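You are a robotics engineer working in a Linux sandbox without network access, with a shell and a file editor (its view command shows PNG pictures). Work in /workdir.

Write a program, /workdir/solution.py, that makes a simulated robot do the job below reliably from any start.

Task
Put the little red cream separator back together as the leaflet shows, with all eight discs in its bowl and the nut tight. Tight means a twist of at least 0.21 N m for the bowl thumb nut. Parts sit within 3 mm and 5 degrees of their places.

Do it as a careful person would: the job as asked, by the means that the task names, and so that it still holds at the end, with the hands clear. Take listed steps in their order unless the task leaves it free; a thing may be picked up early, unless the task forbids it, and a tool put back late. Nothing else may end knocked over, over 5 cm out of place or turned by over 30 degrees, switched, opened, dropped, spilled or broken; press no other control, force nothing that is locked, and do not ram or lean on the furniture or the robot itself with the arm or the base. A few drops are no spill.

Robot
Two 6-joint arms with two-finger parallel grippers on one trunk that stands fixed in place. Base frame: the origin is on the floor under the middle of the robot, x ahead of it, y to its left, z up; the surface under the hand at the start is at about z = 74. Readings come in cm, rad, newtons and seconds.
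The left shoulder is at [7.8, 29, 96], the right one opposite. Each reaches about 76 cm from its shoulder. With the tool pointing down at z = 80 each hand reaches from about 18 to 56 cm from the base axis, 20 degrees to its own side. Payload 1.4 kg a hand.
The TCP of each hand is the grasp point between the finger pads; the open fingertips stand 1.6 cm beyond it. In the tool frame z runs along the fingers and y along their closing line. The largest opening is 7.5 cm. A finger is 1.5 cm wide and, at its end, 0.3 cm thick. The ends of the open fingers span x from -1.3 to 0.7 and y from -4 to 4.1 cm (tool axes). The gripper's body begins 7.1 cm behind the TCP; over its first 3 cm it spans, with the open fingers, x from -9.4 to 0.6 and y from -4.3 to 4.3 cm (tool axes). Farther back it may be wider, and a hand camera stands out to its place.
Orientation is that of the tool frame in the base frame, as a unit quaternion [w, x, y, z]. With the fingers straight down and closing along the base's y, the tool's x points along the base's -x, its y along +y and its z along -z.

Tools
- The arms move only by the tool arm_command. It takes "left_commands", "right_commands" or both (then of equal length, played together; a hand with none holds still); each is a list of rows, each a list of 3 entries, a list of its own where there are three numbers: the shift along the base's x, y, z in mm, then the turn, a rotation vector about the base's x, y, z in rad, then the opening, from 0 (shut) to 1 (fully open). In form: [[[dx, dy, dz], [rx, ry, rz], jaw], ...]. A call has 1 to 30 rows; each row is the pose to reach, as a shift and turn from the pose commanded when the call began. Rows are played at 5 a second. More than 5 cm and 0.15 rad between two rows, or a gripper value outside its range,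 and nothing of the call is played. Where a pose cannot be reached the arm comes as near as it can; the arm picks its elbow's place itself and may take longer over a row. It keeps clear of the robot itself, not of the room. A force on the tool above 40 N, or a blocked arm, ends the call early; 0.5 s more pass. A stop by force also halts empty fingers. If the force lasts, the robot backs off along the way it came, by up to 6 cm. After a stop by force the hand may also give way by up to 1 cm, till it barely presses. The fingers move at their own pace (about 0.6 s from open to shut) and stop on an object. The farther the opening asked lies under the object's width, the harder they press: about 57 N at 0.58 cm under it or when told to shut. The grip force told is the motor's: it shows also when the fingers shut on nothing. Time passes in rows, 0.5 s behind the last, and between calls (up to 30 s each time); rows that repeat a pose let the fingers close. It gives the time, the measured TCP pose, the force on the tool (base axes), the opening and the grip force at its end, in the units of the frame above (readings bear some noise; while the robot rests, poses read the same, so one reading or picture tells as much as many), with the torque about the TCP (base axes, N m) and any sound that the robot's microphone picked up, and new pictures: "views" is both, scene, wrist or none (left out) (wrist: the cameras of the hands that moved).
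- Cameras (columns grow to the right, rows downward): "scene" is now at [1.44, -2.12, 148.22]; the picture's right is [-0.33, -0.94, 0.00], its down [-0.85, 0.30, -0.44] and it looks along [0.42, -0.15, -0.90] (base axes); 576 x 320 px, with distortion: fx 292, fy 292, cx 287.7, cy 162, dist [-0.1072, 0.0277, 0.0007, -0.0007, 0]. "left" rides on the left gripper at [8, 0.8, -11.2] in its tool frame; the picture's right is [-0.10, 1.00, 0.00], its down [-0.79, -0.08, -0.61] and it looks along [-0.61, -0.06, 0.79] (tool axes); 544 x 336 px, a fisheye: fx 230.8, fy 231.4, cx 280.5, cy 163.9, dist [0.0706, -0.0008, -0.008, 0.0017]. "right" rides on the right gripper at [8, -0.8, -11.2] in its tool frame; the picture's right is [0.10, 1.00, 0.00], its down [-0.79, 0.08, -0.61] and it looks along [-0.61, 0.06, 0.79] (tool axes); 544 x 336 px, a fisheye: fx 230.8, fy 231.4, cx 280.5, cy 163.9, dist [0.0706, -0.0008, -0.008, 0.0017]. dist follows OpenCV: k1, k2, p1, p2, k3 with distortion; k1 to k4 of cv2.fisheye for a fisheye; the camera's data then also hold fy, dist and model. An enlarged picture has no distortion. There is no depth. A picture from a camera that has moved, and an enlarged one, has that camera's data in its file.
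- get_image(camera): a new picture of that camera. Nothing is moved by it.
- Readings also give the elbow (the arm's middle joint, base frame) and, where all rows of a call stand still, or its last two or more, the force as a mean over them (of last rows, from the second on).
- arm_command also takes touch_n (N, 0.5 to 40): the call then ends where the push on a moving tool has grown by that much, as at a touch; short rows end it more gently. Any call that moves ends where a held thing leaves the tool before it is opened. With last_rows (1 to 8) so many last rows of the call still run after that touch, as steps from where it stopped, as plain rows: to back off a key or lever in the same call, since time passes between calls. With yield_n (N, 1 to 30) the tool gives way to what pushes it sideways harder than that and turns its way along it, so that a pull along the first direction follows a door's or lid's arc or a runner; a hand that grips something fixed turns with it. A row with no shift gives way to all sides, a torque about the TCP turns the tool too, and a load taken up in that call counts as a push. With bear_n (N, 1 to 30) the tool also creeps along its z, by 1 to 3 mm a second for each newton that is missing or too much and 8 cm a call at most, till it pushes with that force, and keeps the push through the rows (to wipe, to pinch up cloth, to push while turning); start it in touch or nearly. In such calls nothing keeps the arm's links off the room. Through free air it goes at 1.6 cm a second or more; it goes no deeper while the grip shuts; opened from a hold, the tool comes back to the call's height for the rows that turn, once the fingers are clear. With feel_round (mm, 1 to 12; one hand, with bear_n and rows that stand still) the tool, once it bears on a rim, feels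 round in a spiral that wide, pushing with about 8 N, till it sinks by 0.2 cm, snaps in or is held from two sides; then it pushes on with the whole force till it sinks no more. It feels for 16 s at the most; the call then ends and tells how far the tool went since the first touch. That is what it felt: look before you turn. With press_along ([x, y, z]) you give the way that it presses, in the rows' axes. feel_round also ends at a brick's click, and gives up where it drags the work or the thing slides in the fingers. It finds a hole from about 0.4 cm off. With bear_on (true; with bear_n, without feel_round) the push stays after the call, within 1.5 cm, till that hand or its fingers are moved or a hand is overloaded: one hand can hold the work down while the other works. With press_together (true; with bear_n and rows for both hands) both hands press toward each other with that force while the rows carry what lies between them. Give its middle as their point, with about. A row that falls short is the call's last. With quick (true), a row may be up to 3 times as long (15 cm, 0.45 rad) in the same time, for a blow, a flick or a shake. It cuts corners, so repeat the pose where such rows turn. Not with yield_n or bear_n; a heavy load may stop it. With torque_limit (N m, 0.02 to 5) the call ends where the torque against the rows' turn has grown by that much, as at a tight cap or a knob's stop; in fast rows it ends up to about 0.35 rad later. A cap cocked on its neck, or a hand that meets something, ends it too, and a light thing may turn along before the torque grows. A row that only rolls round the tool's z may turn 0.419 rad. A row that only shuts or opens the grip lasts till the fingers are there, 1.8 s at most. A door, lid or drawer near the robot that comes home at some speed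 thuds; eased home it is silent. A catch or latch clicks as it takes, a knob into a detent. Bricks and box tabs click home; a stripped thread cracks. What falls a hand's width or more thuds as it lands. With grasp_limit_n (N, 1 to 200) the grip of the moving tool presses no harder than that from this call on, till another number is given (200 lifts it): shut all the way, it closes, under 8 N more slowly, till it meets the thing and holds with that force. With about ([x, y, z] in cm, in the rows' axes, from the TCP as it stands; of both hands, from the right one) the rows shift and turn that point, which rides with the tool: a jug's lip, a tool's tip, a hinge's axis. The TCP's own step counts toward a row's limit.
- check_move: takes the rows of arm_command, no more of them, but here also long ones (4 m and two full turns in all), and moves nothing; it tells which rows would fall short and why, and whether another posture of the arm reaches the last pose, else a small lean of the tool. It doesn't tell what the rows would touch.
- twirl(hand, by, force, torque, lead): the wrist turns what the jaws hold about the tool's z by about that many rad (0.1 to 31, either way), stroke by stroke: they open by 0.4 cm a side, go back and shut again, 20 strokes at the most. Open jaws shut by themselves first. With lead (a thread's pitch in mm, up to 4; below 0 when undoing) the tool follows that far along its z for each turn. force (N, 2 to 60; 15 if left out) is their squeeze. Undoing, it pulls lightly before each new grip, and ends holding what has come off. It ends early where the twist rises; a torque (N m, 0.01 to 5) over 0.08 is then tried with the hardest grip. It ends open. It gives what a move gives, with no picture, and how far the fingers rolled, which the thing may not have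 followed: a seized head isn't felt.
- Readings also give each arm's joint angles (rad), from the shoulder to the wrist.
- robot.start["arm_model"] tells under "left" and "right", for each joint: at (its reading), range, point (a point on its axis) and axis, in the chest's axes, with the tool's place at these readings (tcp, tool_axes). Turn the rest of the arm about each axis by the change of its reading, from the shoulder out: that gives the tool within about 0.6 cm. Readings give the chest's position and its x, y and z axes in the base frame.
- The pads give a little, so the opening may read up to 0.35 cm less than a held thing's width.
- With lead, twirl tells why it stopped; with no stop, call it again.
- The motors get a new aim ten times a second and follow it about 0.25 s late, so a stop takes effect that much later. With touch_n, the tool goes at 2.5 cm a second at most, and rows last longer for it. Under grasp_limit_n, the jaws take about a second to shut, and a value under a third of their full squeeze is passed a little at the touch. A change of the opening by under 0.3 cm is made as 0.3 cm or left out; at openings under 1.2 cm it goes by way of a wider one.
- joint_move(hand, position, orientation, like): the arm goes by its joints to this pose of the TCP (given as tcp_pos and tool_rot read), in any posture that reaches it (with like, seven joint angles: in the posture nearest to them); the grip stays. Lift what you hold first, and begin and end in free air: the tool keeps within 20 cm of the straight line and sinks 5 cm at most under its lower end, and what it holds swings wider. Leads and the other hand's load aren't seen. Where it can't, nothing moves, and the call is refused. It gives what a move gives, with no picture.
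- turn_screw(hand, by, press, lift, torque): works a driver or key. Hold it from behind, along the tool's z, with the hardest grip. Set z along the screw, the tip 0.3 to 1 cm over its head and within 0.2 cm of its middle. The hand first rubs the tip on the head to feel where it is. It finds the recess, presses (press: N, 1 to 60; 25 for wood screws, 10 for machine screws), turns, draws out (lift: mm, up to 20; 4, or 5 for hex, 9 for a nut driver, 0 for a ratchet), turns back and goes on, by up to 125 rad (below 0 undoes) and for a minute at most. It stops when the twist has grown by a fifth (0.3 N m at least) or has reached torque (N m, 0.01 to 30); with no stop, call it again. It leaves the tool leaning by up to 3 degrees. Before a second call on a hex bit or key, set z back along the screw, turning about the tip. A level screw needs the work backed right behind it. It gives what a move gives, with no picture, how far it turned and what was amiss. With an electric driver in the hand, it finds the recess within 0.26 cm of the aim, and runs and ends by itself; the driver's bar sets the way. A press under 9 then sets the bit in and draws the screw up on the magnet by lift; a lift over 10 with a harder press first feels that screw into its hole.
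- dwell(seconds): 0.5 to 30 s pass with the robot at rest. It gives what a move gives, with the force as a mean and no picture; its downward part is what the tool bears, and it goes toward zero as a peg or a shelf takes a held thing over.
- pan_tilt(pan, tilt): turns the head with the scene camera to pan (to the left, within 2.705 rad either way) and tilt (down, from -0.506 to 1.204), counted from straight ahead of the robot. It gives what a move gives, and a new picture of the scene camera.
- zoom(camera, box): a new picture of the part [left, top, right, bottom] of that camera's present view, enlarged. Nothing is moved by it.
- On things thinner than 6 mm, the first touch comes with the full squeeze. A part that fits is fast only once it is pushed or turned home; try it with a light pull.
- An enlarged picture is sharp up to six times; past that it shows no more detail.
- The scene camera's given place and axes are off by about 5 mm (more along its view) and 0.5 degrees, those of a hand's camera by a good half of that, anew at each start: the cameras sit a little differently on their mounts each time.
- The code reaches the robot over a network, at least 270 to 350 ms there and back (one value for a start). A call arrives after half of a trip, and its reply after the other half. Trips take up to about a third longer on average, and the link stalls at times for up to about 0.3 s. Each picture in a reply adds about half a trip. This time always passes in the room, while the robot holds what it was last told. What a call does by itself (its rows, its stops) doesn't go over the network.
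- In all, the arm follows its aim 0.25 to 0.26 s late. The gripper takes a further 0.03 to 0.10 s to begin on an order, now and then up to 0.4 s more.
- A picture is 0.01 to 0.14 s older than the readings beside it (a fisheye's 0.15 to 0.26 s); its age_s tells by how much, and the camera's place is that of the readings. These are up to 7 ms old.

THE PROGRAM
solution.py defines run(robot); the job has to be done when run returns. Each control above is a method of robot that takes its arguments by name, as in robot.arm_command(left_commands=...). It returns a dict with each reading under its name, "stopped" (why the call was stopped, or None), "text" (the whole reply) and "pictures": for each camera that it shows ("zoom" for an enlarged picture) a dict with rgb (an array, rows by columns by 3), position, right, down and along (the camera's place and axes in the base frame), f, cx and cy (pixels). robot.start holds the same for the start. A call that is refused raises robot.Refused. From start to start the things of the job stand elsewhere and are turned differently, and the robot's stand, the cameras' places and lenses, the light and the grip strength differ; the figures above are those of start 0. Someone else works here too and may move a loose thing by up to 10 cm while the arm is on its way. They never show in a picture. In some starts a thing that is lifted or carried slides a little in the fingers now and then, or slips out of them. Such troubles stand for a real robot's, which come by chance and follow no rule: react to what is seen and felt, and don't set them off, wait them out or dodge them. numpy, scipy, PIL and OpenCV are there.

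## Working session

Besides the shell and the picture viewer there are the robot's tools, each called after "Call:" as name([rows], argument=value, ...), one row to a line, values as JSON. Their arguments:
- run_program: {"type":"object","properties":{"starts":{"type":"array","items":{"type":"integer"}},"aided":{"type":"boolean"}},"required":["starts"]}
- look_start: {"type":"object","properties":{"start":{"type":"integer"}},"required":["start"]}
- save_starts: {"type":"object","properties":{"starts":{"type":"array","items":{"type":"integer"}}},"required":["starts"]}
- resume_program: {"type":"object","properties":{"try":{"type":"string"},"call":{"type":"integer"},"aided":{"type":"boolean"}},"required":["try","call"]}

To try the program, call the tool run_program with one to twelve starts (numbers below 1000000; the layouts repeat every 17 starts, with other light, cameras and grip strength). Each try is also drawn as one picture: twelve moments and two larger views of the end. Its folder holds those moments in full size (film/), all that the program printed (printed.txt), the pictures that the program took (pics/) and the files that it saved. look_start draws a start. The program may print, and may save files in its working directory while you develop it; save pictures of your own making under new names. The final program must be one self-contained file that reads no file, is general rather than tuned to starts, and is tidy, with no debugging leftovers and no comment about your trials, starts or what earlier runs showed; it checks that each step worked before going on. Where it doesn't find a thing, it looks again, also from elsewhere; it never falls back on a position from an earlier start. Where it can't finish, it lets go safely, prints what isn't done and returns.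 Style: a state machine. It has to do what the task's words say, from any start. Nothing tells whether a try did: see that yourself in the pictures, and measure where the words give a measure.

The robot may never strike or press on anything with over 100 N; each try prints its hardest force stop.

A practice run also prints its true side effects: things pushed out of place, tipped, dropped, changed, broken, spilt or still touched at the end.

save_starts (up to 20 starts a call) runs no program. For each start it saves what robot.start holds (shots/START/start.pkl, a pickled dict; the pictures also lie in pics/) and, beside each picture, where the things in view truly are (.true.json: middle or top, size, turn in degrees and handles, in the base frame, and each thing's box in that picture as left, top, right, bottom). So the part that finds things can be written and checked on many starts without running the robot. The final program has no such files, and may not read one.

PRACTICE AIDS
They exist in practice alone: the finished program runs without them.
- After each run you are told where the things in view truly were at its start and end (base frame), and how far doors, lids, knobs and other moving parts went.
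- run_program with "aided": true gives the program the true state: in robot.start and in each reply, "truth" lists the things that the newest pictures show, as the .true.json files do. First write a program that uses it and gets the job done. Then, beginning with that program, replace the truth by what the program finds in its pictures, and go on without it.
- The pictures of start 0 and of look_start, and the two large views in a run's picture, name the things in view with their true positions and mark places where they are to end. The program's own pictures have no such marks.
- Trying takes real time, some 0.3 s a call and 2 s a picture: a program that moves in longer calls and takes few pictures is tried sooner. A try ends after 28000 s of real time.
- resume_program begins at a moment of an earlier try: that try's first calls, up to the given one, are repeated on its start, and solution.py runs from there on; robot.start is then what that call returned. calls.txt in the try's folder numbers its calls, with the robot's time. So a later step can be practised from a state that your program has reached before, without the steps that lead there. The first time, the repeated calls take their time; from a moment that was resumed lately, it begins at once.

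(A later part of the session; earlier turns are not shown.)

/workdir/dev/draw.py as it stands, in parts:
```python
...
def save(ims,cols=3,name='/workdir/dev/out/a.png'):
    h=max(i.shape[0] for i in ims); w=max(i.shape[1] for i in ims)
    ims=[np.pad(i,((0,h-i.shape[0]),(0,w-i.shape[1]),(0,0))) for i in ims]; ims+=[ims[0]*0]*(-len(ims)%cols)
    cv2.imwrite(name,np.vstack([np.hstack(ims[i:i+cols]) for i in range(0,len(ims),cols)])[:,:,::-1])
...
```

View /workdir/dev/out/seq131.png

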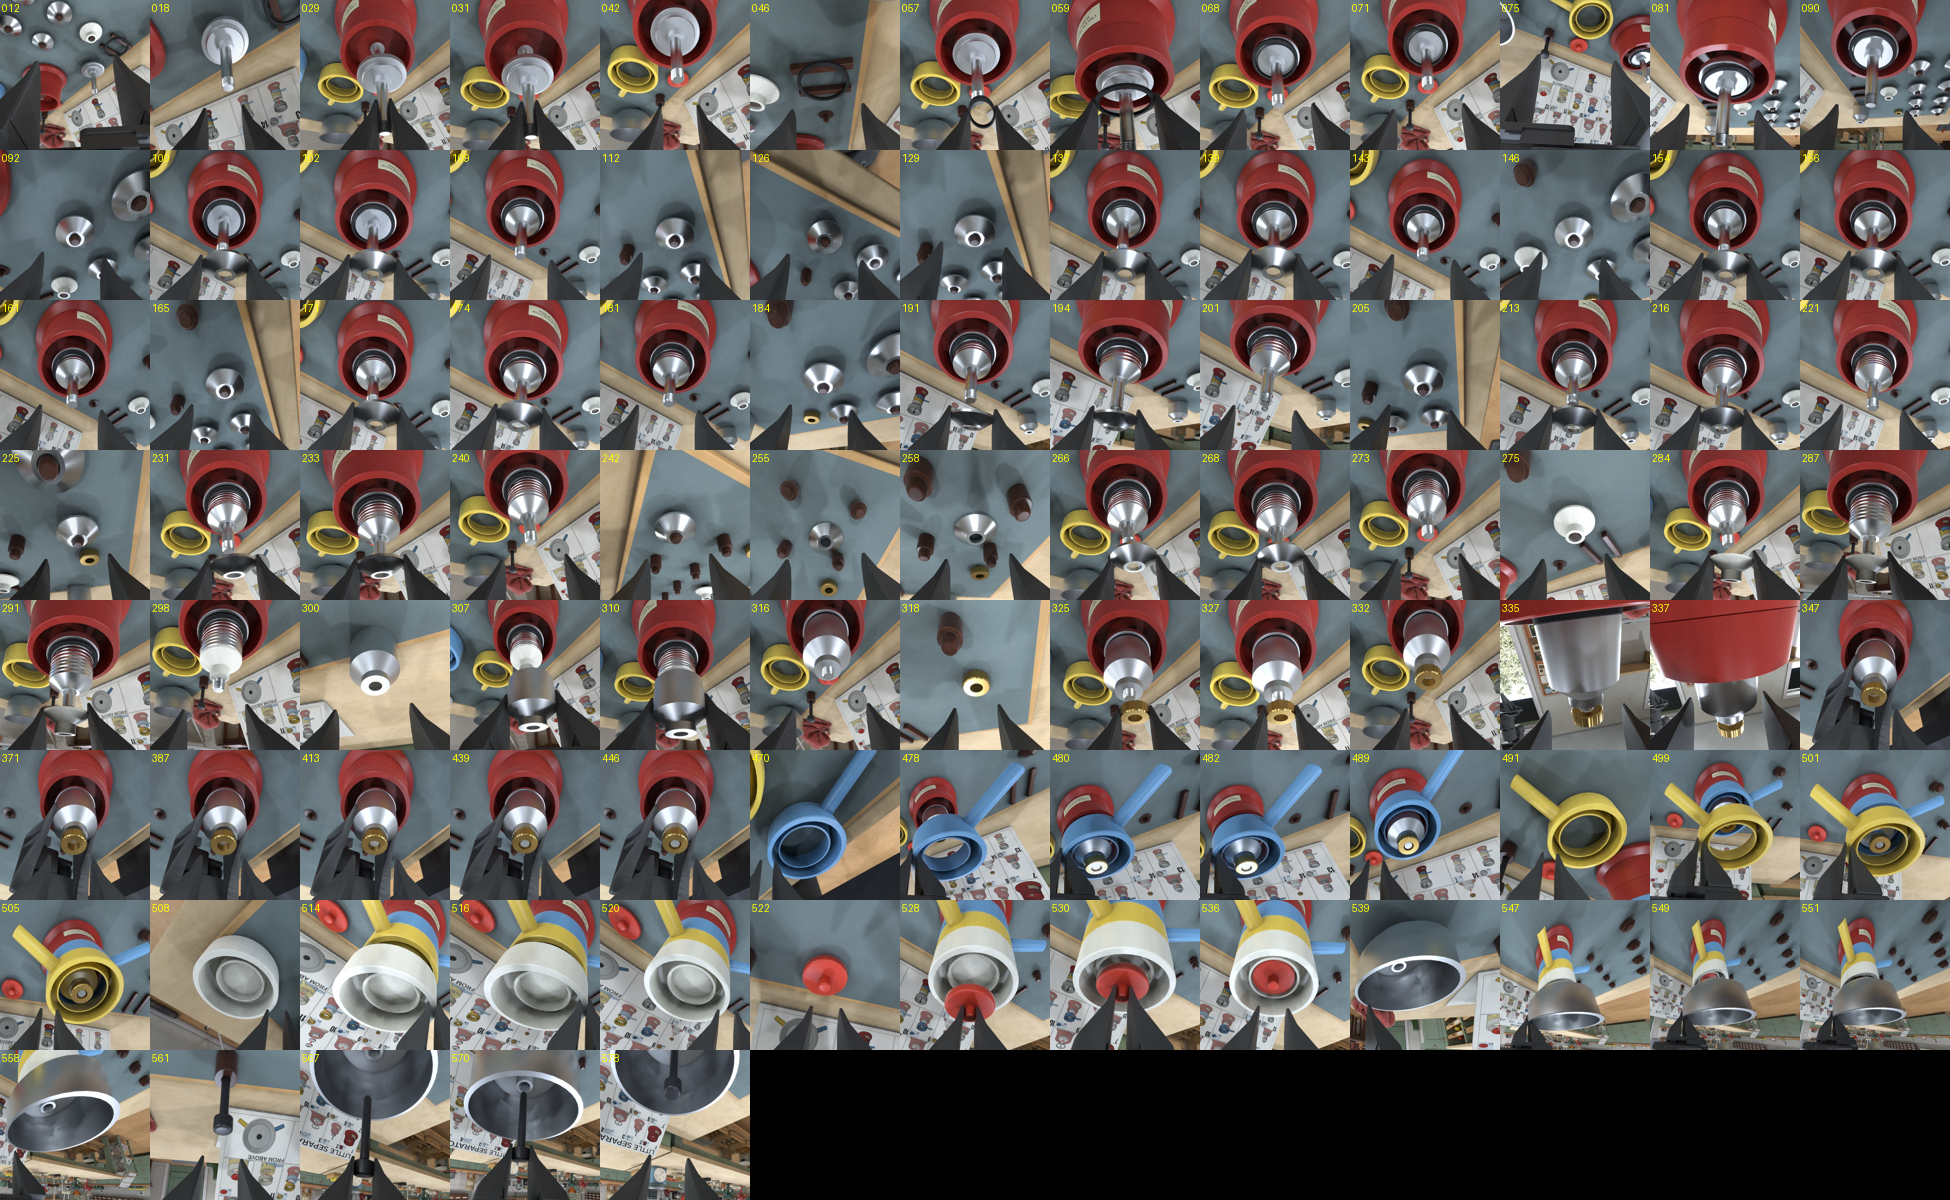

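View /workdir/dev/out/seq138.png

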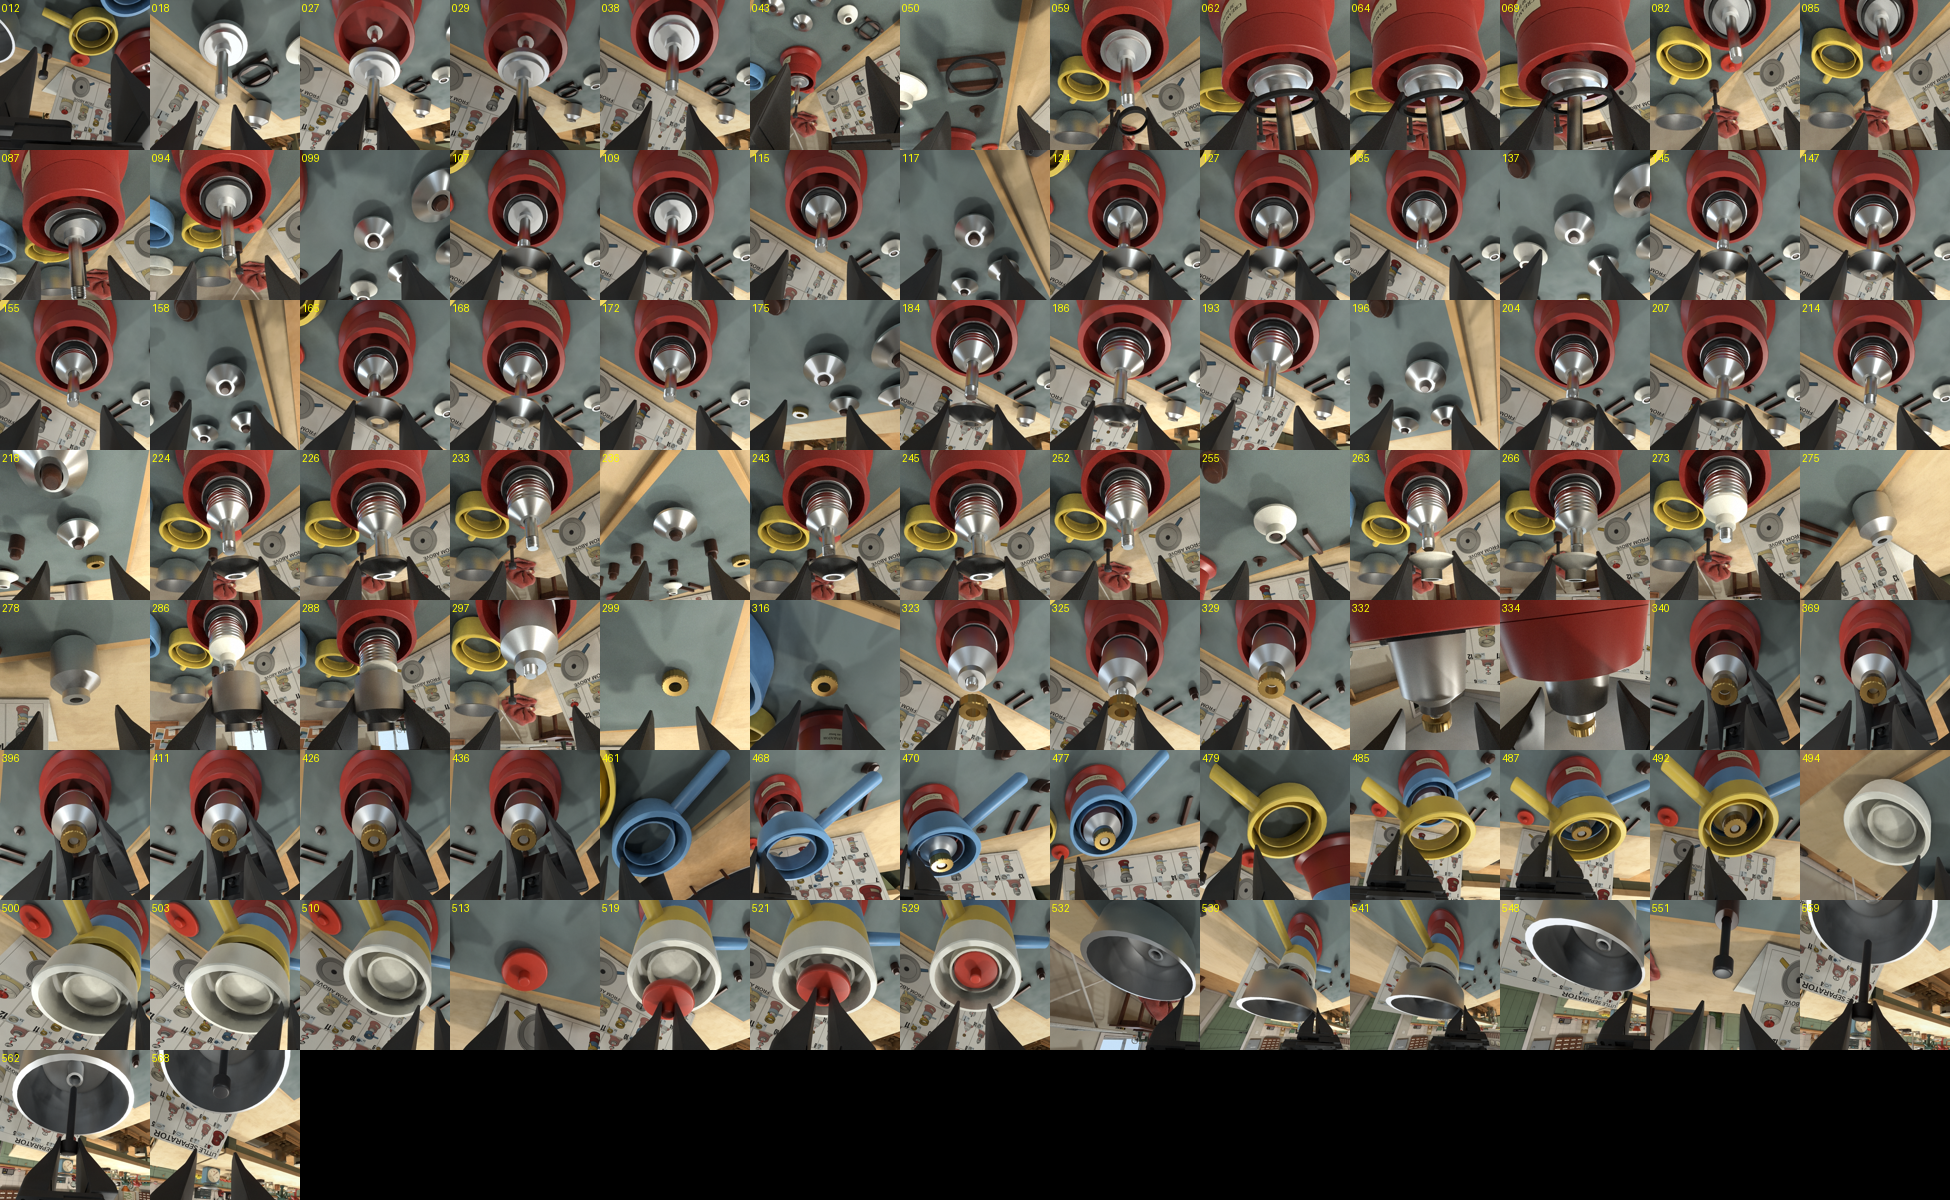

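```bash
cd /workdir/dev; python3 - <<'E'
import glob
from PIL import Image, ImageDraw
ev=[(131,122),(131,253),(134,444),(142,21),(143,250),(145,290),(146,261)]
W=Image.new('RGB',(6*250+170,len(ev)*235))
for r,(s,n) in enumerate(ev):
    fs=sorted(glob.glob(f'/workdir/runs/041_start{s}/pics/*_zoom.png')); ns=[int(f.split('/')[-1][:3]) for f in fs]; k=ns.index(n); x=0
    for f in fs[k-2:k+4]:
        im=Image.open(f).convert('RGB'); im.thumbnail((420,235) if f==fs[k] else (245,235)); ImageDraw.Draw(im).text((2,2),f'{s}/'+f.split('/')[-1][:3],fill='yellow'); W.paste(im,(x,r*235)); x+=420 if f==fs[k] else 250
W.save('out/a.png')
E
```

```text
(no output)
```

View /workdir/dev/out/a.png

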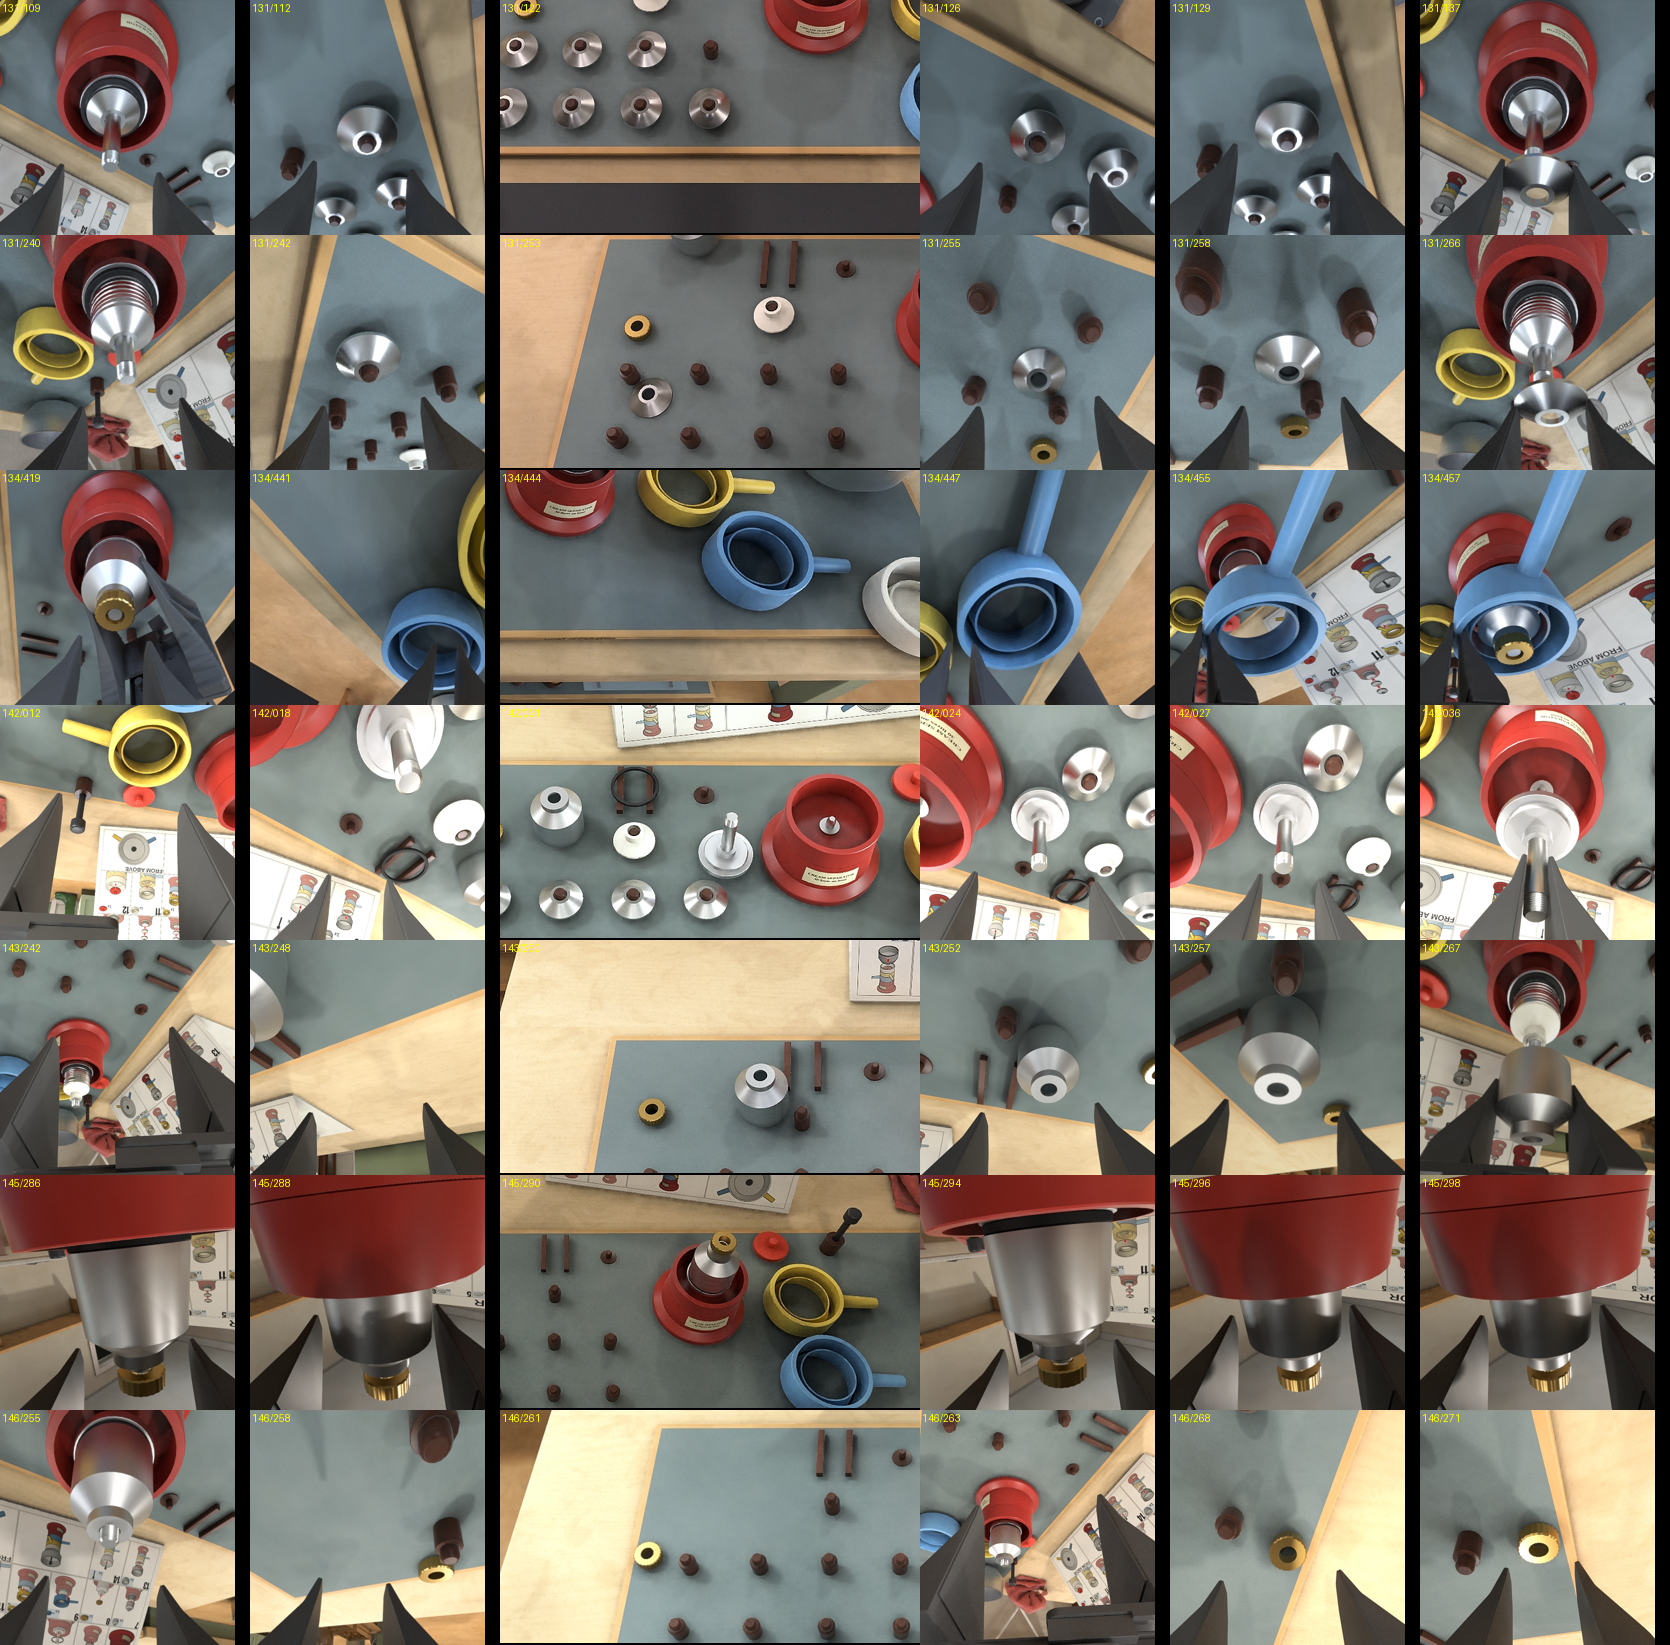

